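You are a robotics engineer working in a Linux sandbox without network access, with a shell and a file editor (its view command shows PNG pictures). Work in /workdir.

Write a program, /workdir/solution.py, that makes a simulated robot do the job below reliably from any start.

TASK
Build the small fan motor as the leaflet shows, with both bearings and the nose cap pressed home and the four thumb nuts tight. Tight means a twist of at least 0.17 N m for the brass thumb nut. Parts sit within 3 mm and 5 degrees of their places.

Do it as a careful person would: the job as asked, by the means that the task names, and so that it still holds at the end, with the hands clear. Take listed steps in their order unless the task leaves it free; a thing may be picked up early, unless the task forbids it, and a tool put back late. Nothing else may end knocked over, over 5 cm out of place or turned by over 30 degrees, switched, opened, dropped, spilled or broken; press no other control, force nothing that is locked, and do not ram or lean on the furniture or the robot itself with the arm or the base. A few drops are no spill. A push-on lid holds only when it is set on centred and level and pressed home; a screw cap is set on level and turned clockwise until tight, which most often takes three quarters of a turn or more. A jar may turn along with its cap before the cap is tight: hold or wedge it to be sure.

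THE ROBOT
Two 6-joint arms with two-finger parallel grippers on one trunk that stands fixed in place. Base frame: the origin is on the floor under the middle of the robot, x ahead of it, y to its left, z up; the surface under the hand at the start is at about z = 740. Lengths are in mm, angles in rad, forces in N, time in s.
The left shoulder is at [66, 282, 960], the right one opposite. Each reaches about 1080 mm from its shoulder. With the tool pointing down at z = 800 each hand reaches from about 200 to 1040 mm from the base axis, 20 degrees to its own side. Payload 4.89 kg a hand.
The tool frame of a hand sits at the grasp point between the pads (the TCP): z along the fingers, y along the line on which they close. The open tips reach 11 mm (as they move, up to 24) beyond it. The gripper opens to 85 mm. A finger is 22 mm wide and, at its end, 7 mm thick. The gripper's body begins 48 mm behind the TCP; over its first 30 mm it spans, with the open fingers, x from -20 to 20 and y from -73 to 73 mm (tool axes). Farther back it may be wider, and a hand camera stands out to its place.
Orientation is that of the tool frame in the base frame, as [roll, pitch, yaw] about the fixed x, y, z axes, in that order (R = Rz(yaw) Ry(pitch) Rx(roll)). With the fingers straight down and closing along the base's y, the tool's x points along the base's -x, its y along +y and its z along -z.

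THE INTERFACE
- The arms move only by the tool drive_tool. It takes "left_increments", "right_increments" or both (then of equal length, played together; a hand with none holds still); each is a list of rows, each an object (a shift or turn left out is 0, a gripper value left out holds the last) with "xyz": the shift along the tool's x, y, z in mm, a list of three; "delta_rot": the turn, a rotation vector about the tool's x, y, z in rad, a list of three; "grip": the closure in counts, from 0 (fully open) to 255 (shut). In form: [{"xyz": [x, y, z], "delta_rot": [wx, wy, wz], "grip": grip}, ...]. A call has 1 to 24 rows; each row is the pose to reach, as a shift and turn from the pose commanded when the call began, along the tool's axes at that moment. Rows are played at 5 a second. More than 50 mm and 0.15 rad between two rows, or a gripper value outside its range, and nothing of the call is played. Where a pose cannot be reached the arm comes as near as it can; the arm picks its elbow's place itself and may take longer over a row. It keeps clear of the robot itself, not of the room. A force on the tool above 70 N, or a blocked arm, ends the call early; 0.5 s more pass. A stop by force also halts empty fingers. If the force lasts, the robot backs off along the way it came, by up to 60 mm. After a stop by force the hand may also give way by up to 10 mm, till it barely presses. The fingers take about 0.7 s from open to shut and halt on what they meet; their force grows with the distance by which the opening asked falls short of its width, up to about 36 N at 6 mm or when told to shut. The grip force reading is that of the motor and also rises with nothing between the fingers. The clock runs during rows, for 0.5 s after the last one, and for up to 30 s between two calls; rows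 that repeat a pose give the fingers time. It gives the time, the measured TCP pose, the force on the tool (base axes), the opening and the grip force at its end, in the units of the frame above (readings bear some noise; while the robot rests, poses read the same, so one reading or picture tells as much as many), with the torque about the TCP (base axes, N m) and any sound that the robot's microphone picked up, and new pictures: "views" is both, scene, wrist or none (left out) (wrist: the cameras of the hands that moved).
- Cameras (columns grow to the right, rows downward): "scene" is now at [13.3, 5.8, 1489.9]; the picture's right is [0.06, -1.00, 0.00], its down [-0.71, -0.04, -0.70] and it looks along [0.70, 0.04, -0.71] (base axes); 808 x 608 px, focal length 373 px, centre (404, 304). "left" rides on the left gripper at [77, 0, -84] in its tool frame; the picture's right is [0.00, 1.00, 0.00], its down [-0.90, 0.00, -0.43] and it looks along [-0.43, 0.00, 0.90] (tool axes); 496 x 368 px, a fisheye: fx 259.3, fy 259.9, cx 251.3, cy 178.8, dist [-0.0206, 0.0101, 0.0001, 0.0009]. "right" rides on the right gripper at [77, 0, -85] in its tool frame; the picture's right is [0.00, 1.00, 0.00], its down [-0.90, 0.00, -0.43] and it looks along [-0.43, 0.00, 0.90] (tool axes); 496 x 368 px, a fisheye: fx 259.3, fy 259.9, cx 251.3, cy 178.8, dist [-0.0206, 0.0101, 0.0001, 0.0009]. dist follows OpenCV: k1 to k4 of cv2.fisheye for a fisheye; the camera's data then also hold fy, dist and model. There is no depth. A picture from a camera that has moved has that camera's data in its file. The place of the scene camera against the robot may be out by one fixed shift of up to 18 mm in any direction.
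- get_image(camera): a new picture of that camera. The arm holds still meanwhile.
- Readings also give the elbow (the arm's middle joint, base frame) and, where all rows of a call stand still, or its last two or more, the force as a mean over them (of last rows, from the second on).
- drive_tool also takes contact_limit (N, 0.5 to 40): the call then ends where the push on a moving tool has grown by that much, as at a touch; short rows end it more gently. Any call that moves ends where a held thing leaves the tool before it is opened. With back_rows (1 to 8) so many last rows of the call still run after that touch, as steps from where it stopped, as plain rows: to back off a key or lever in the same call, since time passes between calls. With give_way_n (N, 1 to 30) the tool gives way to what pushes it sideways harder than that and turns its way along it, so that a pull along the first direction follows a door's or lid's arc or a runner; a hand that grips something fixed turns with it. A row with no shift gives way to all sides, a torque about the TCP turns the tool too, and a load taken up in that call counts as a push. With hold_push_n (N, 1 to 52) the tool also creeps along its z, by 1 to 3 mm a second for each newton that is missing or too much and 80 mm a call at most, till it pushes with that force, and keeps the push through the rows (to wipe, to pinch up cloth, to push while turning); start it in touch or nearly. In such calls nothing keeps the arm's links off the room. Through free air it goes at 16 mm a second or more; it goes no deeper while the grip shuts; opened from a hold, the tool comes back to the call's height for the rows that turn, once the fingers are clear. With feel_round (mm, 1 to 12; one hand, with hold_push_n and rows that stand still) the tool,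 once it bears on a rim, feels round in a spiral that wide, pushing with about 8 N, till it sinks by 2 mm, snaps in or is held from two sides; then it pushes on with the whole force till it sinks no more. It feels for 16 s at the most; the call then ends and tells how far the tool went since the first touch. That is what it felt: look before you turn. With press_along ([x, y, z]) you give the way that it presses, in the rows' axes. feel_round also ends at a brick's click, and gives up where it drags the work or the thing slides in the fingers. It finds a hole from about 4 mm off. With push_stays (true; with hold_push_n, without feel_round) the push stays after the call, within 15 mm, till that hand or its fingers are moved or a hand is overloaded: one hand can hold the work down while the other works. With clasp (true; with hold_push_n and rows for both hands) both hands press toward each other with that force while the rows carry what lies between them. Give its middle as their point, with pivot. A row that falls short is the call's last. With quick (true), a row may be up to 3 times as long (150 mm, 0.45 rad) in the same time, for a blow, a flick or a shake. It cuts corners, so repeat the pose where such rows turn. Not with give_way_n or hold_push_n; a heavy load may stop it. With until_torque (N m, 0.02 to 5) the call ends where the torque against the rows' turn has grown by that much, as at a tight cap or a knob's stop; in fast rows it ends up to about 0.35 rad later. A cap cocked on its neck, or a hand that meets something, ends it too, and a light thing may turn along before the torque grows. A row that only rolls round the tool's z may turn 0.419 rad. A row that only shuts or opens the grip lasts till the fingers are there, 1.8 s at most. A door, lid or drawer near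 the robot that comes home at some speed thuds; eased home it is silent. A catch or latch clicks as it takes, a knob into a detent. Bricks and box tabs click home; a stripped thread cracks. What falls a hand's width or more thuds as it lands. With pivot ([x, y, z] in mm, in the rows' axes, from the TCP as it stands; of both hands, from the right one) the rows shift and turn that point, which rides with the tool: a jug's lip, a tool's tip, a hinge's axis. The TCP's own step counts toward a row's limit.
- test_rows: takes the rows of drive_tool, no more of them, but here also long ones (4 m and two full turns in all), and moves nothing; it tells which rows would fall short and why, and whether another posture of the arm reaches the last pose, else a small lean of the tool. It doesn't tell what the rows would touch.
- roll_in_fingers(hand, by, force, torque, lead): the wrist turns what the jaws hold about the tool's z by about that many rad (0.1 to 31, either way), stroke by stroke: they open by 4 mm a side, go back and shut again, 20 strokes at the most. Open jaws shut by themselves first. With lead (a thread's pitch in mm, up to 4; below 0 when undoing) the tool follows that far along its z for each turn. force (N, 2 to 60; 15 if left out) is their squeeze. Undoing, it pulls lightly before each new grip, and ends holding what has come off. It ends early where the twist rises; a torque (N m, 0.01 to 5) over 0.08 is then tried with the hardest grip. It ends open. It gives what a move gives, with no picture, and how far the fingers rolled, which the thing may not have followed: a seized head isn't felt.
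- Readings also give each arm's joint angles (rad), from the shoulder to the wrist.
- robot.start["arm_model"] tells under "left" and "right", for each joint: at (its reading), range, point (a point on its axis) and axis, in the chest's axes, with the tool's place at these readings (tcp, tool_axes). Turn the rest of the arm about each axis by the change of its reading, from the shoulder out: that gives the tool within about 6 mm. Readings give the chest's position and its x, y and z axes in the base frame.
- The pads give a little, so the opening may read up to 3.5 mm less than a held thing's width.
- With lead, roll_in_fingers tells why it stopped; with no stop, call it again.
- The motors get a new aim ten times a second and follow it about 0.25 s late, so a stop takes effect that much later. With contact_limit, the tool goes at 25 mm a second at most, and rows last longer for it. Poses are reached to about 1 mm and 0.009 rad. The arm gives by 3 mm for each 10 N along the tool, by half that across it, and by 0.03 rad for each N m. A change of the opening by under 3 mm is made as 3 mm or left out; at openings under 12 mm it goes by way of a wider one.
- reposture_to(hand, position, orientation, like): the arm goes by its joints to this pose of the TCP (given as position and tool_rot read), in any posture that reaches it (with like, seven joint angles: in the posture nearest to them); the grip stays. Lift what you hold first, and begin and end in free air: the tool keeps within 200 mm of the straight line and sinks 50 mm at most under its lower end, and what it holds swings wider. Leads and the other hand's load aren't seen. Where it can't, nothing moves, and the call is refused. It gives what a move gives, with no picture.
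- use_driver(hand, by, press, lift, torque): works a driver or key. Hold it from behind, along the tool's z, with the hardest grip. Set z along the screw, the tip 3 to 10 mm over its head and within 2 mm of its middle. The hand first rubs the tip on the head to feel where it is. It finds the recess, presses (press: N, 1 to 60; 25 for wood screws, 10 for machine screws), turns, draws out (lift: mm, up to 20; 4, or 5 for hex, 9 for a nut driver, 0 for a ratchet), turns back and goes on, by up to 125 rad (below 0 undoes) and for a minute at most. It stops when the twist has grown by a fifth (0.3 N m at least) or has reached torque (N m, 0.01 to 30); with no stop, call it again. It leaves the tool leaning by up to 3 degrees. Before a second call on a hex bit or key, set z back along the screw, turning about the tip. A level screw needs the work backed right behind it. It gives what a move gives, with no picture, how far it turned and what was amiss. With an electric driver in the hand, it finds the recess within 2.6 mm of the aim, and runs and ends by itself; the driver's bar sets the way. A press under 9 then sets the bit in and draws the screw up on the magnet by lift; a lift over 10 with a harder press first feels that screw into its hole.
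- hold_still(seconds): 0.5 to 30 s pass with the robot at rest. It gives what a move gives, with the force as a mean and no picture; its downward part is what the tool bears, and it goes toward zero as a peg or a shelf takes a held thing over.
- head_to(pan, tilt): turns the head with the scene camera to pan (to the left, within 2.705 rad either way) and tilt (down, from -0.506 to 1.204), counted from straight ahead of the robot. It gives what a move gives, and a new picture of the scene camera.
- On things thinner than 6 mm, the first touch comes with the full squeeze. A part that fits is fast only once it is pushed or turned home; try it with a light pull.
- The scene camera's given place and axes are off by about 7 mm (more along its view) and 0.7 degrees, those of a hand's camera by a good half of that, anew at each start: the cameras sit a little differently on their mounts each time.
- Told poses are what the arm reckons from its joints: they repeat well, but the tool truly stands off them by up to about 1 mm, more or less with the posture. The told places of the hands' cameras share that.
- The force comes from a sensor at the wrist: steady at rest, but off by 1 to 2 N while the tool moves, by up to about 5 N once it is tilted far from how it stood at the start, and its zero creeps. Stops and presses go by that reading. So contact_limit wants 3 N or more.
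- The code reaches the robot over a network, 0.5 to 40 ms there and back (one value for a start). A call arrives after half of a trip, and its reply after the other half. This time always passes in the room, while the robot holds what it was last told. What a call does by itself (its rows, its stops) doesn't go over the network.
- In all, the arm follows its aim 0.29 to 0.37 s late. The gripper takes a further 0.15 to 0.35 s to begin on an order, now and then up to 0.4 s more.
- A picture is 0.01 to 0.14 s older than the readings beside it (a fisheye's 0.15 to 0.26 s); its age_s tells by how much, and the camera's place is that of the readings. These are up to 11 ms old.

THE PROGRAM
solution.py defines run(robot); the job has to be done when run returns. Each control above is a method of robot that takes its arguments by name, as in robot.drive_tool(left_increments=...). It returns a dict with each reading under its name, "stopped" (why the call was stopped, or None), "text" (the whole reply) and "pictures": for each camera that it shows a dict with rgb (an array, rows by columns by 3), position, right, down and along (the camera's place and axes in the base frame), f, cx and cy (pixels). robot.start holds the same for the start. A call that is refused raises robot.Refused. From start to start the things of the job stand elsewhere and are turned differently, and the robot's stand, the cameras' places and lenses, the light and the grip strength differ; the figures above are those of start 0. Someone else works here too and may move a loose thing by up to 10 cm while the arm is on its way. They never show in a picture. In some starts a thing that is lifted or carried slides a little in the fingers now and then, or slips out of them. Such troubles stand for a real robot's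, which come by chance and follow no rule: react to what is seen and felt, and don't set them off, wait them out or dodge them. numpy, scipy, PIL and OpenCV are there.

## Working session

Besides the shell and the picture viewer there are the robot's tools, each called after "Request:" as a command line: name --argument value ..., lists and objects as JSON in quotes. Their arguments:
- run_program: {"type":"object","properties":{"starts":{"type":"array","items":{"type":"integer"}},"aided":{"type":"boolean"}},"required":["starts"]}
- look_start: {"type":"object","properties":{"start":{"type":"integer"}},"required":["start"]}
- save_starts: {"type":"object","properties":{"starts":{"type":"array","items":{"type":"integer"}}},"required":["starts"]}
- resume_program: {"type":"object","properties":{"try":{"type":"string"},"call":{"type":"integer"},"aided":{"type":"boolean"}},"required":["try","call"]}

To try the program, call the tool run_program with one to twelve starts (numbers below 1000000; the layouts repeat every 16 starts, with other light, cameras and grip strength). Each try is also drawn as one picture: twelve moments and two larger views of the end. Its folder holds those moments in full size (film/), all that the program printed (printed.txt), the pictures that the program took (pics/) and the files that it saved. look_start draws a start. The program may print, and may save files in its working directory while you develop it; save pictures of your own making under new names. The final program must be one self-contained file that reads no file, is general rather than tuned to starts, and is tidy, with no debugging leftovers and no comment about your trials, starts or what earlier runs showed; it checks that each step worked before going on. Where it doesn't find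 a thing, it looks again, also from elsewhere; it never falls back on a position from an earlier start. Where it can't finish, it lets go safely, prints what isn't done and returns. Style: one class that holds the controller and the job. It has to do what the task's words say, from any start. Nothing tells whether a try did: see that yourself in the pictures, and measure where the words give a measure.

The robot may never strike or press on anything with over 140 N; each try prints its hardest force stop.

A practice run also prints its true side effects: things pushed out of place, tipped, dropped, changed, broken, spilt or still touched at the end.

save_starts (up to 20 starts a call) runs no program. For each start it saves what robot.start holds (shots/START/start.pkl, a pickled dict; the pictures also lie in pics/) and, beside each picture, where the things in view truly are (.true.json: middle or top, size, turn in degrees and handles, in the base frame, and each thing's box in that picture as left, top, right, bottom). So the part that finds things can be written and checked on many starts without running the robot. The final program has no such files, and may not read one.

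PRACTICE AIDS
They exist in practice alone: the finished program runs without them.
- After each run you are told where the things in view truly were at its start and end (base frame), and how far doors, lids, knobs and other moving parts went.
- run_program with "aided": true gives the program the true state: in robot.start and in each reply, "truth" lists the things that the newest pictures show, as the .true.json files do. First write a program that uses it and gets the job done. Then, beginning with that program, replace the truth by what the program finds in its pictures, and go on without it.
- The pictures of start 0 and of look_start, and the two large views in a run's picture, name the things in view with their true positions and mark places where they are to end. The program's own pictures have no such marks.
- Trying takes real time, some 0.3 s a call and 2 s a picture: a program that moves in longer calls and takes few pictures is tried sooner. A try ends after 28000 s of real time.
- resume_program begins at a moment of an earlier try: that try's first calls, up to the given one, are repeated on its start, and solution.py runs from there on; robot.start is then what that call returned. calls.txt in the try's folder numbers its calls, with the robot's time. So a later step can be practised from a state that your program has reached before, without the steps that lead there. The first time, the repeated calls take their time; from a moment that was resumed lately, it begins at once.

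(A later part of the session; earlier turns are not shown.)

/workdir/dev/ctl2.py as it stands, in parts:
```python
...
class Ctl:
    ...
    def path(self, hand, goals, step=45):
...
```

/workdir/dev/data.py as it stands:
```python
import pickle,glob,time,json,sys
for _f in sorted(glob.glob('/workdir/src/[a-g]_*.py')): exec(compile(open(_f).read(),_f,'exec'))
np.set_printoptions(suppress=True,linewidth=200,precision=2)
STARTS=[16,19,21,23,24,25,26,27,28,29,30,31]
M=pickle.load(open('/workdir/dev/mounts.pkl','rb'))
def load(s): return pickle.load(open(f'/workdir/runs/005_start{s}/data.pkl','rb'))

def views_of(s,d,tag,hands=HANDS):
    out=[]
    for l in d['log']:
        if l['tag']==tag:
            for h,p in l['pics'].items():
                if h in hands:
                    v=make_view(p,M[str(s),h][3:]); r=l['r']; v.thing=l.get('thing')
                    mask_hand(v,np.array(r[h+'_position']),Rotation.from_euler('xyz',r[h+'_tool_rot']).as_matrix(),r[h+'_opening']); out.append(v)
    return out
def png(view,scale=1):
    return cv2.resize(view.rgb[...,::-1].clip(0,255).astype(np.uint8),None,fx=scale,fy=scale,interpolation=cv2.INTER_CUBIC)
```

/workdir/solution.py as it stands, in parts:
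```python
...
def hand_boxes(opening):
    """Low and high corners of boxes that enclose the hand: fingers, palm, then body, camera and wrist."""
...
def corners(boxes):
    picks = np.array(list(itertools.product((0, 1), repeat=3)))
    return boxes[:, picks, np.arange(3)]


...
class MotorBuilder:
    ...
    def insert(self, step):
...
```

```bash
cd /workdir; cat src/a_head.py src/d_parts.py src/f_grip.py
```

```text
"""Builds the small fan motor of the leaflet with two arms and their hand cameras."""
import itertools
from collections import Counter
from functools import cached_property
from types import SimpleNamespace

import cv2
import numpy as np
from scipy.linalg import block_diag
from scipy.ndimage import maximum_filter
from scipy.sparse.csgraph import dijkstra
from scipy.spatial import cKDTree
from scipy.spatial.transform import Rotation

HANDS = ("left", "right")
SIDE = {"left": 1.0, "right": -1.0}
UP = np.array([0.0, 0.0, 1.0])
TOOL_DOWN = np.diag([-1.0, 1.0, -1.0])
CAMERA_IN_TOOL = np.array([77.0, 0.0, -84.5])
TABLE_Z, BOARD_Z = 740.0, 752.0
LEAN_RANGE = (-1.05, 0.52)
CELL = 5.0
QUARTER = np.array([[0.0, 1, 0], [-1, 0, 0], [0, 0, 1]])


def turn(vector):
    return Rotation.from_rotvec(vector).as_matrix()


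def rotvec(matrix):
    return Rotation.from_matrix(matrix).as_rotvec()


def unit(v):
    return v / (np.linalg.norm(v, axis=-1, keepdims=True) + 1e-12)


def wrap(angle, period=2 * np.pi):
    return (angle + period / 2) % period - period / 2


def tool_axes(yaw, lean=0.0):
    """Fingers down, turned by yaw; a positive lean points them away from the camera's side."""
    return turn(UP * yaw) @ turn([0.0, -lean, 0.0]) @ TOOL_DOWN


def yaw_of(axes):
    return np.arctan2(-axes[0, 1], axes[1, 1])


def lean_of(axes, up=UP):
    x, _, z = up @ axes
    return np.arctan2(-x, -z)


def chain(model, joints):
    """Tool position and axes at these joint angles, with each joint's axis and point."""
    axis, point = np.array(model["axis"]), np.array(model["point"])
    turns = turn(axis * (joints - model["at"])[:, None])
    axes, shift = np.eye(3), np.zeros(3)
    for i in range(len(joints)):
        own = point[i] - turns[i] @ point[i]
        axis[i], point[i] = axes @ axis[i], axes @ point[i] + shift
        shift, axes = shift + axes @ own, axes @ turns[i]
    return axes @ model["tcp"] + shift, axes @ np.transpose(model["tool_axes"]), axis, point


def solve_joints(model, position, axes):
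    """Joint angles for a tool pose (chest frame) in the starting posture, or None."""
    joints = np.array(model["at"])
    for _ in range(25):
        at, now, axis, point = chain(model, joints)
        error = np.r_[(position - at) / 300, rotvec(axes @ now.T)]
        if np.abs(error).max() < 1e-3:
            joints[-1] = wrap(joints[-1])
            return joints
        jacobian = np.hstack([np.cross(axis, at - point) / 300, axis]).T
        step = jacobian.T @ np.linalg.solve(jacobian @ jacobian.T + 1e-4 * np.eye(6), error)
        joints = joints + step * min(1.0, 0.6 / np.abs(step).max())
        joints[3] = max(joints[3], 0.1)
    return None


def tip_depth(opening):
    """How far the fingertips reach beyond the TCP."""
    return 24 - 0.92 * (57.15 - np.sqrt(57.15 ** 2 - (opening / 2 - 4.85) ** 2))


def hand_boxes(opening):
    """Low and high corners of boxes that enclose the hand: fingers, palm, then body, camera and wrist."""
    inner, tip = opening / 2, tip_depth(opening)
    finger = np.array([[[-11, inner, tip - 40], [11, inner + 7.5, tip]],
                       [[-9, inner, tip - 40], [9, inner + 15, tip - 15]],
                       [[-14, inner, -50], [14, inner + 32, tip - 38]],
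                       [[-20, inner - 3, -50], [20, inner + 15, tip - 38]]])
    other = np.sort(finger * [1, -1, 1], axis=1)
    rest = [[[-20, -73, -80], [20, 73, -48]], [[-40, -40, -160], [40, 40, -78]],
            [[35, -25, -130], [100, 25, -68]], [[-60, -60, -330], [60, 60, -160]]]
    return np.concatenate([finger, other, rest])


def lattice(low, high):
    return np.array(list(itertools.product(*np.linspace(low, high, 7).T)))


def cells(points):
    """Indices of the points in a map of the bench."""
    return tuple(np.moveaxis(np.clip(points[..., :2] // CELL + [0, 200], 0, 399).astype(int), -1, 0))


def corners(boxes):
    picks = np.array(list(itertools.product((0, 1), repeat=3)))
    return boxes[:, picks, np.arange(3)]


def kind(colour, shape, width, tip, waist, two_ended=False, turns=0, blob=None, heart=None, rests=(),
         leans=LEAN_RANGE):
    """The fingers take a part at this width, between the heights of its waist, with their ends at height tip.

    turns is its symmetry, if it isn't round. A large part is looked for as a blob of its colour: (height, size).
    heart is the height of its bulkiest piece. rests are the tilts at which it may lie on a flat top, each with the
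    number of directions to try, and leans those of the tool at which it can be set down.
    """
    return SimpleNamespace(colour=colour, shape=shape, width=width, tip=tip, waist=waist, two_ended=two_ended,
                           turns=turns, blob=blob, heart=heart or shape.height / 2, leans=leans,
                           rests=rests or ([] if turns else [(np.pi / 2, 24)]))


def sleeve(radius, height, *circles):
    marks = [(0, 0, r, z, side) for r in circles for z, side in ((0, -1), (height, 1))]
    return Shape([(0, 0), (radius, 0), (radius, height), (0, height)], marks=marks)


def block(length, width, height, **look):
    return Shape([(0, 0), (0, height)], (length / 2, width / 2, 0, 0, height), **look)


def holes(x, y, radius, z):
    return [(a, b, radius, z, 1) for a, b in ((x, y), (-y, x), (-x, -y), (y, -x))]


NUT = Shape([(0, 0), (6, 0), (6, 11), (10.1, 11), (10.1, 23.4), (9.5, 24), (0, 24)],
            marks=[(0, 0, 3.3, 0, -1), (0, 0, 3.1, 24, 1)])
CAP = Shape([(0, 0), (10.8, 0), (10.8, 13.5), (10.1, 16.8), (8.3, 19.6), (5.4, 21.7), (2.4, 22.8), (0, 23)],
            marks=[(0, 0, 5.2, 0, -1)])
ROTOR = Shape([(0, 0), (5, 0), (5, 9), (6.8, 9), (6.8, 11), (18, 11), (18, 14), (20.3, 14), (20.3, 34), (18, 34),
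               (18, 36.8), (6.8, 36.8), (6.8, 71), (4.9, 71), (4.9, 126.5), (0, 126.5)], spacing=3)
STATOR = Shape([(21.4, 10.5), (23, 10.5), (23, 5), (26, 0), (31, 0), (34.5, 5), (34.5, 32), (33, 35.5), (29, 37),
                (25, 35.5), (23, 32), (23, 26.5), (21.4, 26.5)],
               (39.7, 39.7, 5.9, 10.5, 26.5), holes(31, 31, 3.5, 26.5), 3.5)
PLATE = Shape([(8.2, 0), (18.8, 0), (18.8, 17.7), (15.7, 17.7), (15.7, 11), (8.2, 11)], (39.7, 39.7, 5.8, 0, 6),
              holes(31, 31, 3.5, 6) + holes(28, 0, 5.5, 6), 3.5)
FAN_SWEEP = Shape([(0, 0), (16, 0), (64, 2), (64, 16), (16, 14), (16, 22), (0, 22)])
FAN_HUB = Shape([(0, 0), (1, 0), (1, 22), (0, 22)], marks=[(0, 0, 5.4, 22, 1), (0, 0, 15.8, 22, 1)], bulk=FAN_SWEEP)
KINDS = {
    "bearing": kind("orange", sleeve(14.8, 9, 5.5, 7.75, 12.37), 30, 4, (0, 9), True),
    "short spacer": kind("black", sleeve(6.4, 22, 3.5), 13, 9, (0, 22), True),
    "long spacer": kind("steel", sleeve(6.3, 28, 3.6), 13, 15, (0, 28), True),
    "collar": kind("brass", sleeve(8.7, 14, 5.6), 17.8, 4, (0, 14), True),
    "nut": kind("brass", NUT, 20.7, 14, (11, 23), rests=[(np.pi / 2, 24), (np.pi, 1)]),
    "cap": kind("black", CAP, 22, 5, (0, 15), rests=[(np.pi / 2, 24), (2.1, 12), (2.57, 12), (np.pi, 1)]),
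    "fan": kind("blue", FAN_HUB, 32, 15, (15, 22), False, 5, (12, 26)),
    "stator": kind("copper", STATOR, 80, 11, (11, 26), True, 4, (33, 28)),
    "plate": kind("grey", PLATE, 80, 1, (0, 6), False, 4, (6, 20)),
    "rotor": kind("grey", ROTOR, 10, 95, (71, 126), blob=(36, 9), heart=24, rests=[(1.65, 72)], leans=(-1.3, 1.0)),
}
# Bounds of brightness, red over green and green over blue (logarithms), counted from the board's wood.
COLOURS = {
    "orange": ((-1.2, 0.12, -0.2), (0.5, 1.2, 1.2)),
    "copper": ((-1.5, 0.2, -0.1), (0.5, 1.2, 1.2)),
    "brass": ((-1.6, -0.25, 0.2), (0.7, 0.35, 3.0)),
    "black": ((-9.0, -0.4, -0.6), (-0.9, 0.08, 0.1)),
    "steel": ((-1.1, -0.25, -0.35), (0.5, 0.02, -0.04)),
    "grey": ((-0.9, -0.3, -0.35), (1.0, -0.07, -0.16)),
    "blue": ((-1.5, -2.0, -2.0), (1.0, -0.2, -0.5)),
}
SURE, CERTAIN = 0.35, 0.5
GREEN = np.array([1.0, -1.0, 0.0])
BASE = Shape([(0, 0), (0, 10)], (59.6, 59.6, 0, 5.4, 10), spacing=4, crease=0, tint=GREEN)
BARE_BASE = Shape(BASE.profile, BASE.slab, [(0, 0, 19.2, 22.7, 1), (0, 0, 15.05, 22.7, 1)], 4, 0, GREEN)
BOARD = block(310, 780, 12, spacing=10, crease=1)
FIXTURES = [(block(41, 41, 8), 85, 160)] + [(sleeve(4, 9), x, y) for x in (-60, -120) for y in (-335, -270, 270, 335)]
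LEAFLET = block(297, 420, 1, spacing=10, crease=0, bulk=Shape([(0, 0), (0, 1)], (148.5, 210, 0, -90, 1), spacing=12))
LEAFLET_SLOPE = 1.27
STUD, SEAT = sleeve(3, 90), sleeve(19.2, 12)
STUDS = ((-31, -31), (31, 31), (-31, 31), (31, -31))
BASE_TOP, STUD_TOP, SHAFT_TOP = 764.0, 854.0, 897.0
PITCH, STROKE, PUSH = 1.0, 2.1, 55.0


def step(name, home, mouth, sight, rest=None, spot=(0, 0), guide=0.0, press=None):
    """One part's way in, as heights of its foot: it enters at mouth, slides down to rest and ends at home.

    sight is the least merit with which it shows there, guide the top of the stud or shaft that rises into the hand,
    and press the opening to press it with.
    """
    return SimpleNamespace(name=name, home=home, mouth=mouth, sight=sight, rest=rest or home, spot=spot, guide=guide,
                           press=press)


STEPS = [
    step("bearing", 769, 776, 0.45, 772, press=0),
    *[step("short spacer", 764, STUD_TOP, 0.22, spot=stud, guide=STUD_TOP) for stud in STUDS],
    step("stator", 775, 843.5, 0.38),
    step("rotor", 770, 788, 0.35),
    *[step("long spacer", 802, STUD_TOP, 0.25, spot=stud, guide=STUD_TOP) for stud in STUDS],
    step("plate", 830, STUD_TOP, 0.4, guide=SHAFT_TOP),
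    step("bearing", 841, SHAFT_TOP, 0.41, 844, guide=SHAFT_TOP, press=14),
    *[step("nut", 836, STUD_TOP, 0.35, 842, spot=stud, guide=STUD_TOP) for stud in STUDS],
    step("collar", 850, SHAFT_TOP, 0.28, guide=SHAFT_TOP),
    step("fan", 864, SHAFT_TOP, 0.14, guide=SHAFT_TOP),
    step("cap", 887, SHAFT_TOP, 0.25, 888.5, press=0),
]


def endwise(thing, axes):
    return abs(thing.axes[:, 2] @ axes[:, 1]) > 0.8


def hold_on(thing, position, axes):
    """How a part sits between shut fingers: its pose in the tool frame and the width that they hold.

    lean is that of the tool that has the part upright (None if it is held by its ends), twist the part's yaw then.
    """
    part = KINDS[thing.name]
    hold = SimpleNamespace(name=thing.name, middle=(thing.middle - position) @ axes * [1, 0, 1],
                           axes=axes.T @ thing.axes, width=part.shape.height, lean=None, twist=0.0)
    if not endwise(thing, axes):
        hold.width, hold.lean = part.width, lean_of(axes, thing.axes[:, 2])
        if part.two_ended:
            hold.lean = wrap(hold.lean - np.mean(LEAN_RANGE), np.pi) + np.mean(LEAN_RANGE)
        if thing.name == "fan":
            x, y, _ = tool_axes(0, hold.lean) @ hold.axes[:, 0]
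            hold.twist = np.arctan2(y, x)
        hold.axes = tool_axes(0, hold.lean).T @ turn(UP * hold.twist)
    return hold


def carried(hold, position, axes):
    """The held part with the tool at this pose."""
    thing = place(KINDS[hold.name].shape, position + axes @ hold.middle, axes @ hold.axes)
    thing.name = hold.name
    return thing


def resting_lean(hold):
    """The tool's lean at which to set a part down, its quarter turns from upright then, and by how much it tips."""
    if hold.lean is None:
        return 0.0, 1, 0.0
    profile = KINDS[hold.name].shape.bulk.profile
    steady = max(0.6 * np.arctan2(profile[profile[:, 1] == 0, 0].max(), profile[:, 1].max() / 2), 0.1)
    for quarters in (0, 1, -1) + (() if KINDS[hold.name].blob else (2, -2)):
        wanted = hold.lean + quarters * np.pi / 2
        lean = np.clip(wanted, *(LEAN_RANGE if quarters else KINDS[hold.name].leans))
        if abs(lean - wanted) < (0.2 if quarters else steady):
            return lean, abs(quarters), abs(lean - wanted)
    return 0.0, 2, np.inf


def finger_ends(*openings):
    """Points on the last 16 mm of the fingers, in the tool frame."""
    return np.array([(x, side * (opening / 2 + y), tip_depth(opening) - z) for opening in openings for side in (-1, 1)
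                     for x in np.linspace(-11, 11, 7) for y in (0, 7.5) for z in (0, 4, 8, 12, 16)])


def grip_axes(thing):
    """Tool axes that close the fingers square on the part."""
    axis = thing.axes[:, 2]
    leans = (0.0, 0.26, 0.52, -0.26, -0.52) + (() if stands(thing) else (-0.79, -1.05))
    frames, yaws = [np.eye(3)], np.arange(24) * np.pi / 12
    if thing.shape.slab:
        frames, yaws = [thing.axes @ (np.eye(3) if axis[2] > 0 else TOOL_DOWN)], yaws[::6]
    elif abs(axis[2]) < 0.999:
        frames, yaws = turn(np.outer((0, 0.2, -0.2, 0.4, -0.4), axis)), yaws[::12] + np.arctan2(axis[1], axis[0])
    options = [frame @ tool_axes(yaw, lean) for frame in frames for lean in leans for yaw in yaws]
    if abs(axis[2]) < 0.45 and thing.shape.height < 30 and not thing.shape.slab:
        options += [tool_axes(yaw + np.pi / 2, lean) for lean in leans[:5] for yaw in yaws]
    low, high = LEAN_RANGE
    return [axes for axes in options if abs(yaw_of(axes)) < 2.4 and low - 0.03 < lean_of(axes) < high + 0.05]


def grip_place(thing, axes, opening, aside, board):
    """The tool's position that puts most of the part's waist between the pads, and that length.

    The fingers keep aside of the part's middle as asked, and off the ground both here and where it is set down.
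    """
    part = KINDS[thing.name]
    waist = to_base(thing, UP * np.arange(part.waist[0] + 0.25, part.waist[1], 0.5)[:, None])
    if endwise(thing, axes):
        waist = thing.middle + UP * np.arange(-5.25, 2, 0.5)[:, None]
    centre = waist.mean(axis=0)
    hold = hold_on(thing, centre, axes)
    depth = tip_depth(hold.width)
    x, z = np.meshgrid(np.arange(-12, 12.1, 1.5), np.arange(-8, 30, 0.5))
    shifts = np.column_stack([x.ravel(), 0 * x.ravel(), z.ravel() - depth])
    own = (waist - centre) @ axes - shifts[:, None]
    length = 0.5 * ((abs(own[..., 0]) < 10) & (own[..., 2] < depth - 1) & (own[..., 2] > depth - 36)).sum(axis=1)
    positions = centre + shifts @ axes.T
    ends = positions[:, None] + finger_ends(hold.width, opening) @ axes.T
    floor = ground(board, ends, 2.0) + 0.9
    if stands(thing):
        tip = part.tip if axes[2, 2] < -0.999 else part.waist[0]
        floor = np.maximum(floor, thing.middle[2] - thing.shape.height / 2 + tip - 0.25)
    later = tool_axes(0, resting_lean(hold)[0])
    foot = carried(hold, np.zeros(3), later)
    drop = foot.middle[2] - low_point(foot) + 0.7 - shifts @ later[2] - (finger_ends(hold.width) @ later[2]).min()
    worth = length - 2 * np.maximum(drop, 0) - 0.15 * abs(shifts[:, 0] - aside) - 0.01 * shifts[:, 2]
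    worth[(ends[..., 2] < floor).any(axis=1) | (drop > 3)] = 0
    return positions[worth.argmax()], worth.max()


def hand_gap(points, position, axes, opening):
    """The distance from the hand to the nearest of the points, up to 20 mm."""
    boxes = hand_boxes(opening)
    own = (points - position) @ axes
    own = own[((own > boxes[:, 0].min(axis=0) - 20) & (own < boxes[:, 1].max(axis=0) + 20)).all(axis=1)]
    beyond = np.maximum(0, np.maximum(boxes[:, :1] - own, own - boxes[:, 1:]))
    return np.linalg.norm(beyond, axis=2).min(initial=20.0)


def seen_hold(hold, position, axes, view):
    """The held part where the view shows it, for it may have slid or tipped between the pads."""
    slides = range(-4, max(13, int(0.3 * KINDS[hold.name].shape.height)))
    moves = np.array(list(itertools.product(range(-6, 7), (-1.4, -0.7, 0, 0.7, 1.4), slides)))
    trials = []
    for tip in np.linspace(-0.3, 0.3, 7):
        thing = carried(hold, position, axes)
        thing.axes = turn(axes[:, 1] * tip) @ thing.axes
        doubts = np.minimum(np.abs(moves), 12) @ [0.025, 0.01, 0.008] + 0.8 * abs(tip)
        merits = merit_of(thing, [view], moves @ axes.T) - doubts
        thing.middle += axes @ moves[merits.argmax()]
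        thing.merit, thing.doubt = merits.max(), doubts[merits.argmax()]
        trials.append(thing)
    near, far = carried(hold, position, axes), max(trials, key=lambda thing: thing.merit)
    for thing, reaches in ((near, (4, 3, 2)), (far, (2, 2))):
        fit(thing, [view], block_diag(axes * [0.6, 1, 1], axes[:, 1:2] * 0.025), reaches)
        thing.merit = merit_of(thing, [view])[0]
    return far if far.merit - far.doubt > near.merit + 0.03 else near
```

```bash
cd /workdir; cat dev/photo.py dev/harness.py dev/mock.py dev/runs.py dev/last.py build.py; ls runs | tail -30; df -h /workdir /tmp | head
```

```text
def run(robot):
    B = MotorBuilder(robot)
    B.play({hand: B.route(hand, [B.park_pose(hand)]) for hand in HANDS}, opening=40)
    for k, (p, yaw, lean) in enumerate((((400, -60, 1020), 1.57, -0.5), ((400, -60, 1020), -1.57, -0.5), ((420, -60, 1000), 2.3, -0.4))):
        axes = turn([0, -lean, 0]) @ tool_axes(yaw)
        print(B.joints('right', np.array(p, float), axes))
        try:
            B.play({'right': B.route('right', [(np.array(p, float), axes)])}, views='scene')
        except Setback as e:
            print(e); continue
        pickle.dump((B.state['pictures']['scene'], B.pose('right')), open(f'photo{k}.pkl', 'wb'))
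    # the left camera looks at the right hand from the side
    for k, yaw in enumerate((0.0, 1.57)):
        try:
            B.play({'right': B.route('right', [(np.array([620, -130, 880.]), tool_axes(yaw))])})
            axes = turn([-1.35, 0, 0]) @ tool_axes(1.57) if 0 else turn([-1.1, 0, 0]) @ tool_axes(-1.57)
            B.play({'left': B.route('left', [(np.array([620, 60, 1060.]), axes)])}, views='wrist')
        except Setback as e:
            print(e); continue
        pickle.dump((B.state['pictures']['left'], B.pose('right')), open(f'side{k}.pkl', 'wb'))


import re, pickle, time, traceback, io
np.set_printoptions(suppress=True, linewidth=250, precision=2)
_NAMES = {'short spacer': 'short spacer', 'long spacer': 'long spacer', 'shaft collar': 'collar', 'sealed bearing': 'bearing', 'brass thumb nut': 'nut',
          'wound stator': 'stator', 'motor front plate': 'plate', 'cage rotor': 'rotor', 'blue fan': 'fan'}
_log = open('log.txt', 'w'); _views = open('views.pkl', 'wb'); _n = dict(calls=0, views=0, t0=time.time())
def _fmt(a):
    if isinstance(a, (float, np.floating)): return '%.2f' % a
    if isinstance(a, (tuple, list)): return '(' + ' '.join(map(_fmt, a)) + ')'
    if isinstance(a, SimpleNamespace): return ' '.join(f'{k}={_fmt(v)}' for k, v in vars(a).items())
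    return str(a).replace('\n', '|')
def _say(self, *a):
    print(f"c{_n['calls']} v{_n['views']} t{self.state['time_s']:.0f} r{time.time() - _n['t0']:.0f}", *map(_fmt, a), file=_log, flush=True)
def _tell(self, tag, thing, *a):
    near = [t for t in self.state.get('truth', []) if _NAMES.get(t['name'], t['name']).endswith(thing.name) and np.linalg.norm(t['centre'] - thing.middle) < 40]
    t = min(near, key=lambda t: np.linalg.norm(t['centre'] - thing.middle)) if near else None
    _say(self, tag, thing.name, thing.middle.round(1), 'tilt %.0f' % np.degrees(np.arccos(np.clip(thing.axes[2, 2], -1, 1))), 'm', getattr(thing, 'merit', 0.0),
         f"[true {(t['centre'] - thing.middle).round(1)} t{t['tilt']}]" if t else '', *a)
    pickle.dump(dict(tag=tag, n=_n['views'], name=thing.name, middle=thing.middle.copy(), axes=thing.axes.copy(), true=t, hold=self.hold and vars(self.hold),
                     base={h: (b.middle, b.axes) for h, b in self.base.items()}, board=self.board and (self.board.middle, self.board.axes),
                     wood=self.wood, built=len(self.built)), _views); _views.flush()
def _keep(self, view, hand):
    _n['views'] += 1
    pic = dict(self.state['pictures'][hand]); pic['rgb'] = cv2.imencode('.png', pic['rgb'])[1]
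    pickle.dump(dict(tag='view', n=_n['views'], pic=pic, hand=hand, mount=self.mount[hand], pose=self.pose(hand), opening=self.state[hand + '_opening'],
                     truth=self.state.get('truth')), _views); _views.flush()
MotorBuilder.say, MotorBuilder.tell, MotorBuilder.keep = _say, _tell, _keep
class _Counted:
    def __init__(self, robot): self._r = robot
    def __getattr__(self, k):
        v = getattr(self._r, k)
        if k in ('start', 'Refused') or not callable(v): return v
        def f(**kw):
            r = v(**kw); _n['calls'] += 1
            for key in r:
                if key == 'heard' and r[key]: print('   SOUND', _n['calls'], r[key], file=_log, flush=True)
            if _n['calls'] == 3: print('KEYS', list(r), file=_log)
            return r
        return f
_run = run
def run(robot):
    try: _run(_Counted(robot))
    except Exception: print(traceback.format_exc()[-700:]); traceback.print_exc(file=_log); _log.flush()
    print('real %.0f s cpu %.0f s' % (time.time() - _n['t0'], time.process_time()))
# deliberate drops, to practise finding a fallen part again: stator's place in the layout -> kinds to drop and where on the way
_DROPS = {(571.8, 4.0): {'rotor': 0.15}, (468.6, 66.1): {'rotor': 0.3, 'cap': 0.6}, (539.1, 155.4): {'rotor': 0.05, 'fan': 0.3, 'nut': 0.62},
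          (804.0, 211.5): {'stator': 0.3, 'plate': 0.3, 'long spacer': 0.65}}
_move = MotorBuilder.move
def _drop_move(self, *goals, **kw):
    if 'drops' not in _n and self.loose:
        st = [t for t in self.loose if t.name == 'stator']
        _n['drops'] = next((dict(v) for k, v in _DROPS.items() if st and np.linalg.norm(st[0].middle[:2] - k) < 6), {})
    if self.hold and len(goals) > 5 and self.hold.name in _n.get('drops', {}) and np.linalg.norm((goals[-1][0] - self.base[self.hand].middle)[:2]) < 60:
        share = _n['drops'].pop(self.hold.name)
        _move(self, *goals[:max(int(share * len(goals)), 1) + 1], pace=30)
        name, width, self.hold = self.hold.name, self.hold.width, None
        _say(self, 'DELIBERATE DROP', name, self.pose(self.hand)[0])
        self.shift(0, opening=width + 40, rest=5)
        if name == 'rotor':
            self.shift(self.aim[self.hand][1][:, 1] * 45, pace=15, contact_limit=30)
        raise Setback(f'the {name} slipped out of the fingers')
    return _move(self, *goals, **kw)
MotorBuilder.move = _drop_move
"""Control-flow smoke test: kinematic robot, stubbed vision, random troubles."""
import sys,os,copy,pickle,re
import numpy as np
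src=open('/workdir/solution.py').read()
os.chdir('/tmp'); exec(compile(src,'solution.py','exec'))
sys.path.insert(0,'/workdir/dev')
from model1 import MODEL
D={**pickle.load(open('/workdir/dev/D0.pkl','rb')),**pickle.load(open('/workdir/dev/D1.pkl','rb'))}
s=int(sys.argv[1]); P=float(sys.argv[2]); rng=np.random.default_rng(s+int(sys.argv[3]) if len(sys.argv)>3 else s); d=D[s]
PIC=pickle.load(open('/workdir/runs/012_start6/views.pkl','rb'))['pic']; PIC['rgb']=cv2.imdecode(PIC['rgb'],1)
def mk(n,m,a,me=0.7):
    t=place(KINDS[n].shape,m,a); t.name=n; t.merit=me; return t
WORLD=[mk(*t) for t in d['T'] if t[3]>0.37]
class Refused(Exception): pass
class Robot:
    Refused=Refused
    def __init__(r):
        r.pose={h:[np.array([640,SIDE[h]*280,1020.]),tool_axes(0)] for h in HANDS}; r.open={h:85. for h in HANDS}; r.t=0; r.held=None; r.rolled=0
        r.start=dict(r.read(None),arm_model=MODEL)
    def read(r,stopped):
        o={'chest position':[.1,.1,959.9],'chest axes':np.eye(3).tolist(),'time_s':r.t,'stopped':stopped,'text':'','pictures':{'scene':None}}
        for h in HANDS:
            p,a=r.pose[h]
            o.update({h+'_position':p.tolist(),h+'_tool_rot':Rotation.from_matrix(a).as_euler('xyz').tolist(),h+'_joint angles':[0]*6+[SIDE[h]*yaw_of(a)],h+'_opening':r.open[h],h+'_ft_force':[0,0,0],h+'_finger_force':0})
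            o['pictures'][h]=dict(PIC,position=(p+a@CAMERA_IN_TOOL).tolist(),right=(a@[0,1,0]).tolist(),down=(a@[-.9,0,-.43]).tolist(),along=(a@[-.43,0,.9]).tolist())
        return o
    def get_image(r,camera): return {'pictures':r.read(None)['pictures']}
    def hold_still(r,seconds): return r.read(None)
    def drive_tool(r,views=None,contact_limit=None,**kw):
        stopped=None
        for h in HANDS:
            rows=kw.get(h+'_increments')
            if not rows: continue
            assert 1<=len(rows)<=24
            p0,a0=r.pose[h]; lp,la=p0,a0
            for row in rows:
                p=p0+a0@row['xyz']; a=a0@turn(row['delta_rot'])
                assert np.linalg.norm(p-lp)<=50 and np.linalg.norm(rotvec(a@la.T))<=0.15,(p-lp,rotvec(a@la.T))
                lp,la=p,a; r.pose[h]=[p,a]; r.t+=0.2
                if B.joints(h,p,a) is None and solve_joints(MODEL[h],p-[0,0,960],a) is None: print('UNREACHABLE',p,yaw_of(a),lean_of(a))
                if 'grip' in row:
                    assert 0<=row['grip']<=255
                    o=85-row['grip']/3
                    if r.held and o>r.held[1]:
                        t=carried(r.held[2],p,a); t.merit=.7; r.held=None
                        if np.abs(t.middle[:2]-d['b']).max()>60:
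                            if abs(t.axes[2,2])>0.9: t.axes=turn(np.cross(t.axes[:,2],UP*np.sign(t.axes[2,2])))@t.axes
                            WORLD.append(t)
                    if o==0 and not r.held:
                        for t in WORLD:
                            if np.linalg.norm((t.middle-p)[:2])<45 and abs(((t.middle-p)@a)[1])<2:
                                H=hold_on(t,p,a); r.held=(h,H.width,H); WORLD[:]=[u for u in WORLD if u is not t]; break
                    r.open[h]=r.held[1] if r.held and r.held[0]==h else o
                if r.held and not contact_limit and rng.random()<P/60 and np.abs(p[:2]-d['b']).max()>90 and r.held[2].name!='rotor':
                    t=mk(r.held[2].name,[p[0],p[1],0],np.eye(3)); t.middle[2]=752+low_point(t); WORLD.append(t); r.held=None; r.open[h]=0
                    return r.read('the held thing left the tool')
                if contact_limit:
                    if r.held and carried(r.held[2],p,a).middle[2]-low_point(carried(r.held[2],p,a))<752 or rng.random()<P/25: stopped='touch'
                    if not r.held and r.open[h]<15 and B.built and p[2]-tip_depth(r.open[h])<B.built[-1].home+KINDS[B.built[-1].name].shape.height+1: stopped='touch'
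                    if r.held and np.abs(p[:2]-d['b']).max()<50:
                        gone=STEPS[len(B.built)].rest-to_base(carried(r.held[2],p,a),np.zeros(3))[2]
                        if gone>0: stopped='touch'; r.pose[h][0]=p+UP*gone
                    if stopped: break
        return r.read(stopped)
    def roll_in_fingers(r,**kw):
        r.rolled+=1; return dict(r.read('the twist at the wrist rose to the torque asked for' if r.rolled%18==0 else None),**{'fingers rolled':2.1,'strokes':5})
green_places=lambda pic:[np.r_[d['b'],762]]
guess_base=lambda views,near:place(BASE,[*d['b'],757])
def fit(thing,views,*a):
    if thing.shape is BOARD: thing.middle,thing.axes=d['board']
    return 0.9 if rng.random()>P/4 or thing.shape is not BASE else 0.35
find_leaflet=lambda v,b:place(LEAFLET,*d['lf'])
def detect(kinds,views,board,points,allowed,known):
    lo,hi=points.reshape(-1,3).min(0),points.reshape(-1,3).max(0)
    return [mk(t.name,t.middle,t.axes,t.merit) for t in WORLD if (t.middle[:2]>lo[:2]).all() and (t.middle[:2]<hi[:2]).all() and all(np.linalg.norm(k.middle-t.middle)>8 for k in known)]
def merit_of(thing,views,shifts=np.zeros((1,3))):
    there=any(np.linalg.norm(t.middle-thing.middle)<12 for t in WORLD) or (np.abs(thing.middle[:2]-d['b']).max()<40 and rng.random()>P/2)
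    return np.full(len(shifts),0.7*there)
def identify(names,xy,span,views,board):
    t=min(WORLD,key=lambda t:np.linalg.norm((t.middle-xy)[:2]))
    return mk(t.name,t.middle,t.axes,0.7) if np.linalg.norm((t.middle-xy)[:2])<14 else mk(names[0],xy,np.eye(3),0.1)
def seen_hold(hold,p,a,view):
    H=R.held[2]
    if rng.random()<P/3: H.middle=H.middle+[rng.normal()*2,0,3*rng.random()]; H.axes=turn([0,rng.normal()*.1,0])@H.axes
    t=carried(H,p,a); t.merit=.5; return t
B=None; R=Robot(); B=MotorBuilder(R); B.keep=lambda *a:None
B.work(); print('t',R.t)
from data import *
from t2 import draw
def records(run):
    out=[]
    with open(f'/workdir/runs/{run}/views.pkl','rb') as f:
        try:
            while True: out.append(pickle.load(f))
        except (EOFError,pickle.UnpicklingError): pass
    return out
class Run:
    def __init__(s,run):
        s.name=run; s.R=records(run); s.V={r['n']:r for r in s.R if r['tag']=='view'}; s.T=[r for r in s.R if r['tag']!='view']
        s.wood=s.T[0]['wood'] if s.T else {}
        s.board=place(BOARD,*s.T[0]['board']) if s.T else None
        if s.T: s.fixed=[place(sh,to_base(s.board,np.array([*sp,BOARD.height+sh.height/2])),s.board.axes) for sh,*sp in FIXTURES]; s.board.slabs=[(s.fixed[0],760.),(s.base(),BASE_TOP)]
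    def view(s,n):
        r=s.V[n]; pic=dict(r['pic']); pic['rgb']=cv2.imdecode(pic['rgb'],1)
        v=make_view(pic,r['mount']); mask_hand(v,*r['pose'],r['opening']); v.wood=s.wood.get(r['hand']); v.hand=r['hand']; v.pose=r['pose']; v.n=n; v.opening=r['opening']; v.truth=r['truth']
        return v
    def views(s,a,b): return [s.view(n) for n in range(a,b+1)]
    def base(s,t=None,hand='left'): return place(BASE,*(t or s.T[0])['base'][hand])
    def thing(s,t):
        th=place(KINDS[t['name']].shape,t['middle'],t['axes'].copy()); th.name=t['name']; return th
def crop(v,p,h=40,sz=220):
    c=project(v,np.array(p,float)); k=sz/(2*h)
    A=np.array([[k,0,sz/2-k*c[0]],[0,k,sz/2-k*c[1]]]); return cv2.warpAffine((v.rgb[...,::-1]*1.2).clip(0,255).astype(np.uint8),A,(sz,sz),flags=cv2.INTER_CUBIC)
def builder(r,n=None,robot=False):
    """A builder with the model of the bench as it was at view n of a recorded run (loose parts from the log)."""
    B=MotorBuilder.__new__(MotorBuilder); T=[t for t in r.T if n is None or t['n']<=n] or r.T[:1]
    B.base={h:r.base(T[-1],h) for h in HANDS}; B.built=STEPS[:T[-1]['built']] if n else []; B.loose=[]; B.board=r.board; B.fixed=r.fixed; B.misses=[]; B.hold=None; B.hand=None
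    B.tell=lambda *a:None; B.say=lambda *a:None; B.wood=r.wood
    B.leaflet=find_leaflet(r.views(15,38),r.board)
    st=pickle.load(open('/workdir/shots/0/start.pkl','rb')); B.model=st['arm_model']; B.state=dict(st); B.aim={h:B.pose(h) for h in HANDS}
    for t in T if n else []:
        if t['tag'] in('found','examine','down','at part'):
            B.loose=[o for o in B.loose if np.linalg.norm((o.middle-t['middle'])[:2])>12]
            if t['tag']!='at part':
                th=r.thing(t); th.merit=t.get('merit',None) or merit_in_log(r,t); B.loose.append(th)
    return B
def merit_in_log(r,t):
    import re
    if not hasattr(r,'M'):
        L=[l for l in open(f'/workdir/runs/{r.name}/log.txt') if re.search(r' tilt \d+ m ',l)]
        r.M={id(x):float(re.search(r' tilt \d+ m ([-\d.]+)',l)[1]) for x,l in zip(r.T,L)}
    return r.M[id(t)]
def show(T):
    for t in sorted(T,key=lambda t:(t.name,-t.merit)): print('   ',t.name,t.middle.round(1),'tilt %.0f'%np.degrees(np.arccos(np.clip(t.axes[2,2],-1,1))),'m %.2f'%t.merit)
import sys,glob,cv2,numpy as np
ims=[]
for d in sorted(glob.glob(f'/workdir/runs/{sys.argv[1]}_start*'),key=lambda s:int(s.split('start')[-1])):
    f=sorted(glob.glob(d+'/pics/*.png'),key=lambda s:int(s.split('/')[-1].split('_')[0]))[-1]
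    im=cv2.imread(f)[90:368,90:410]; im=cv2.resize(im,None,fx=1.2,fy=1.2,interpolation=cv2.INTER_CUBIC)
    cv2.putText(im,d.split('start')[-1],(5,22),0,0.8,(0,255,255),2); ims.append(im)
while len(ims)%4: ims.append(0*ims[0])
cv2.imwrite('/tmp/last.png',np.vstack([np.hstack(ims[i:i+4]) for i in range(0,len(ims),4)]))
import glob,sys
text=''.join(open(f).read() for f in sorted(glob.glob('/workdir/src/[a-z]_*.py')))
if 'final' in sys.argv:
    text=''.join(l for l in text.splitlines(True) if '#DBG' not in l)
else:
    text+=open('/workdir/dev/harness.py').read()
    for f in sys.argv[1:]: text+=open(f).read()
open('/workdir/solution.py','w').write(text); compile(text,'solution.py','exec'); print(len(text.splitlines()),'lines')
015_start57
015_start58
015_start59
015_start60
015_start61
015_start63
016_start64
016_start65
016_start66
016_start67
016_start68
016_start69
016_start70
016_start71
016_start72
016_start73
016_start74
016_start75
017_start76
017_start77
017_start78
017_start79
017_start80
017_start81
017_start82
017_start83
017_start84
017_start85
017_start86
017_start87
Filesystem      Size  Used Avail Use% Mounted on
/dev/vda        252G  8.3G   73G  11% /
/dev/vda        252G  8.3G   73G  11% /
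```

```bash
cd /workdir; python3 dev/last.py 017; tail -5 solution.py
```

```text
            axes = turn([-1.35, 0, 0]) @ tool_axes(1.57) if 0 else turn([-1.1, 0, 0]) @ tool_axes(-1.57)
            B.play({'left': B.route('left', [(np.array([620, 60, 1060.]), axes)])}, views='wrist')
        except Setback as e:
            print(e); continue
        pickle.dump((B.state['pictures']['left'], B.pose('right')), open(f'side{k}.pkl', 'wb'))
```

View /tmp/last.png

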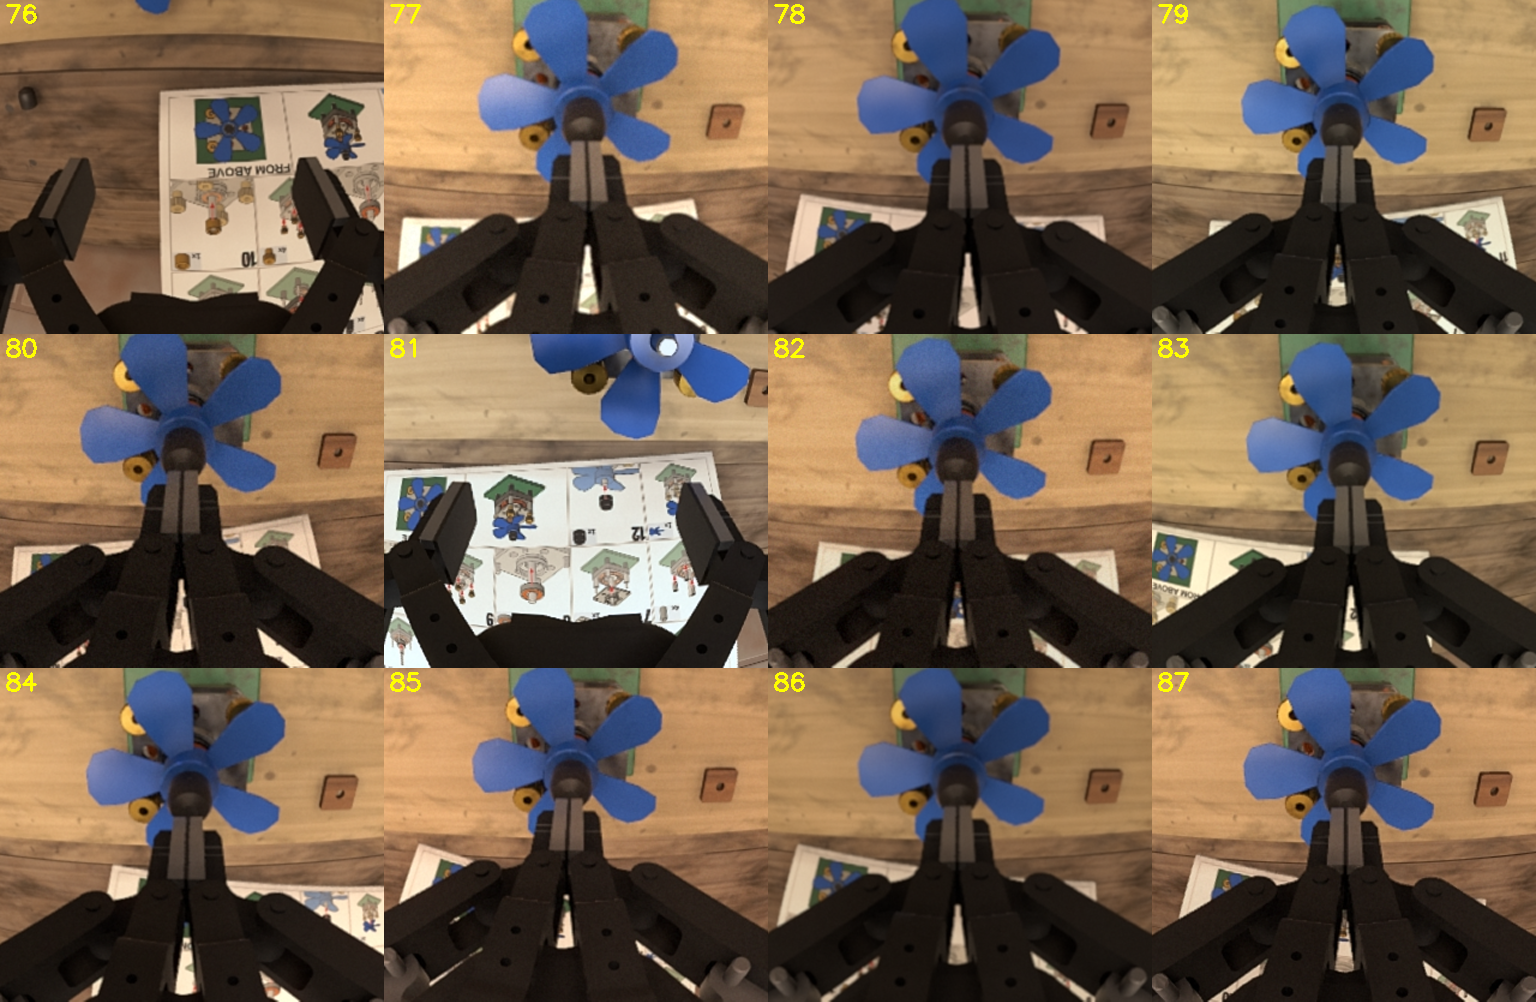

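Request:
run_program --starts '[0]' --aided true

```text
start 0: the program ran to its end; ended at 37 s after 10 calls; force stops 0; side effects: none; picture: runs/018_start0/film.png
truly, at the start (base frame, mm): short spacer middle [685.0, 375.0, 763.0], turned 110.0 degrees; long spacer middle [770.0, -263.0, 766.0], turned -95.0 degrees; short spacer middle [775.0, 340.0, 763.0], turned -101.0 degrees; long spacer middle [636.0, -61.0, 754.0], turned -161.0 degrees; short spacer middle [722.0, 298.0, 763.0], turned 58.0 degrees; long spacer middle [863.0, -393.0, 754.0], turned -70.0 degrees; short spacer middle [882.0, 413.0, 763.0], turned -95.0 degrees; long spacer middle [765.0, -375.0, 754.0], turned -124.0 degrees; wound stator middle [646.0, 217.0, 770.0], turned 175.0 degrees; cage rotor middle [826.0, 155.0, 815.0], turned 89.0 degrees; motor front plate middle [731.0, -126.0, 761.0], turned -117.0 degrees; shaft collar middle [799.0, 405.0, 759.0], turned 139.0 degrees; blue fan middle [889.0, -166.0, 763.0], turned -170.0 degrees; sealed bearing middle [640.0, 337.0, 754.0], turned -144.0 degrees; sealed bearing middle [721.0, 417.0, 756.0], turned 45.0 degrees; brass thumb nut middle [934.0, -33.0, 764.0], turned 13.0 degrees
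truly, at the end (base frame, mm): short spacer middle [685.0, 375.0, 763.0], turned 110.0 degrees; long spacer middle [770.0, -263.0, 766.0], turned -95.0 degrees; short spacer middle [775.0, 340.0, 763.0], turned -101.0 degrees; long spacer middle [636.0, -61.0, 754.0], turned -161.0 degrees; short spacer middle [722.0, 298.0, 763.0], turned 58.0 degrees; long spacer middle [863.0, -393.0, 754.0], turned -70.0 degrees; short spacer middle [882.0, 413.0, 763.0], turned -95.0 degrees; long spacer middle [765.0, -375.0, 754.0], turned -124.0 degrees; wound stator middle [646.0, 217.0, 770.0], turned 175.0 degrees; cage rotor middle [826.0, 155.0, 815.0], turned 89.0 degrees; motor front plate middle [731.0, -126.0, 761.0], turned -117.0 degrees; shaft collar middle [799.0, 405.0, 759.0], turned 139.0 degrees; blue fan middle [889.0, -166.0, 763.0], turned -170.0 degrees; sealed bearing middle [640.0, 337.0, 754.0], turned -144.0 degrees; sealed bearing middle [721.0, 417.0, 756.0], turned 45.0 degrees; brass thumb nut middle [934.0, -33.0, 764.0], turned 13.0 degrees
[ 0.44  0.23  0.    1.59  1.36  1.37 -1.18]
[0.44 0.23 0.   1.59 1.36 1.37 1.96]
[ 0.44  0.23  0.    1.64  1.5   1.41 -1.89]
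```

```bash
cd /workdir; cp dev/solution_016.py solution.py; ls runs/018_start0; cat > /tmp/ph.py <<'E'
import sys; sys.path.insert(0,'/workdir/dev')
import os; os.chdir('/workdir/dev')
from data import *
ims=[]
for name in ['photo0','photo1','photo2','side0','side1']:
    f=f'/workdir/runs/018_start0/{name}.pkl'
    if not os.path.exists(f): continue
    pic,(p,a)=pickle.load(open(f,'rb'))
    R=np.array([pic['right'],pic['down'],pic['along']])
    def pr(P):
        c=(P-pic['position'])@R.T
        if 'dist' in pic and pic.get('model','').startswith('fish'):
            r=np.hypot(c[:,0],c[:,1]); th=np.arctan2(r,c[:,2]); k=pic['dist']; d=th*(1+k[0]*th**2+k[1]*th**4)
            return np.c_[pic['f']*d*c[:,0]/r+pic['cx'],pic['f']*d*c[:,1]/r+pic['cy']]
        return np.c_[pic['f']*c[:,0]/c[:,2]+pic['cx'],pic['f']*c[:,1]/c[:,2]+pic['cy']]
    c=pr((p+a@[0,0,-100])[None])[0]; h=90 if name[0]=='p' else 184; k=700/(2*h)
    A=np.array([[k,0,350-k*c[0]],[0,k,350-k*c[1]]])
    im=cv2.warpAffine((255*(pic['rgb'][...,::-1]/255)**0.6).astype(np.uint8),A,(700,700),flags=cv2.INTER_CUBIC)
    for b in hand_boxes(40)[8:]:
        C=corners(b[None])[0]
        for i in range(8):
            for j in range(i):
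                if (C[i]!=C[j]).sum()==1:
                    q=pr(p+np.linspace(C[i],C[j],8)@a.T)@A[:,:2].T+A[:,2]
                    cv2.polylines(im,[q.round().astype(np.int32)],False,(0,255,255),1)
    cv2.putText(im,name,(5,22),0,0.8,(0,255,255),2); ims.append(im)
while len(ims)%3: ims.append(0*ims[0])
cv2.imwrite('/tmp/ph.png',np.vstack([np.hstack(ims[i:i+3]) for i in range(0,len(ims),3)]))
E
python3 /tmp/ph.py
```

```text
calls.txt
film
film.png
log.txt
photo0.pkl
photo1.pkl
photo2.pkl
pics
printed.txt
side0.pkl
side1.pkl
solution.py
views.pkl
```

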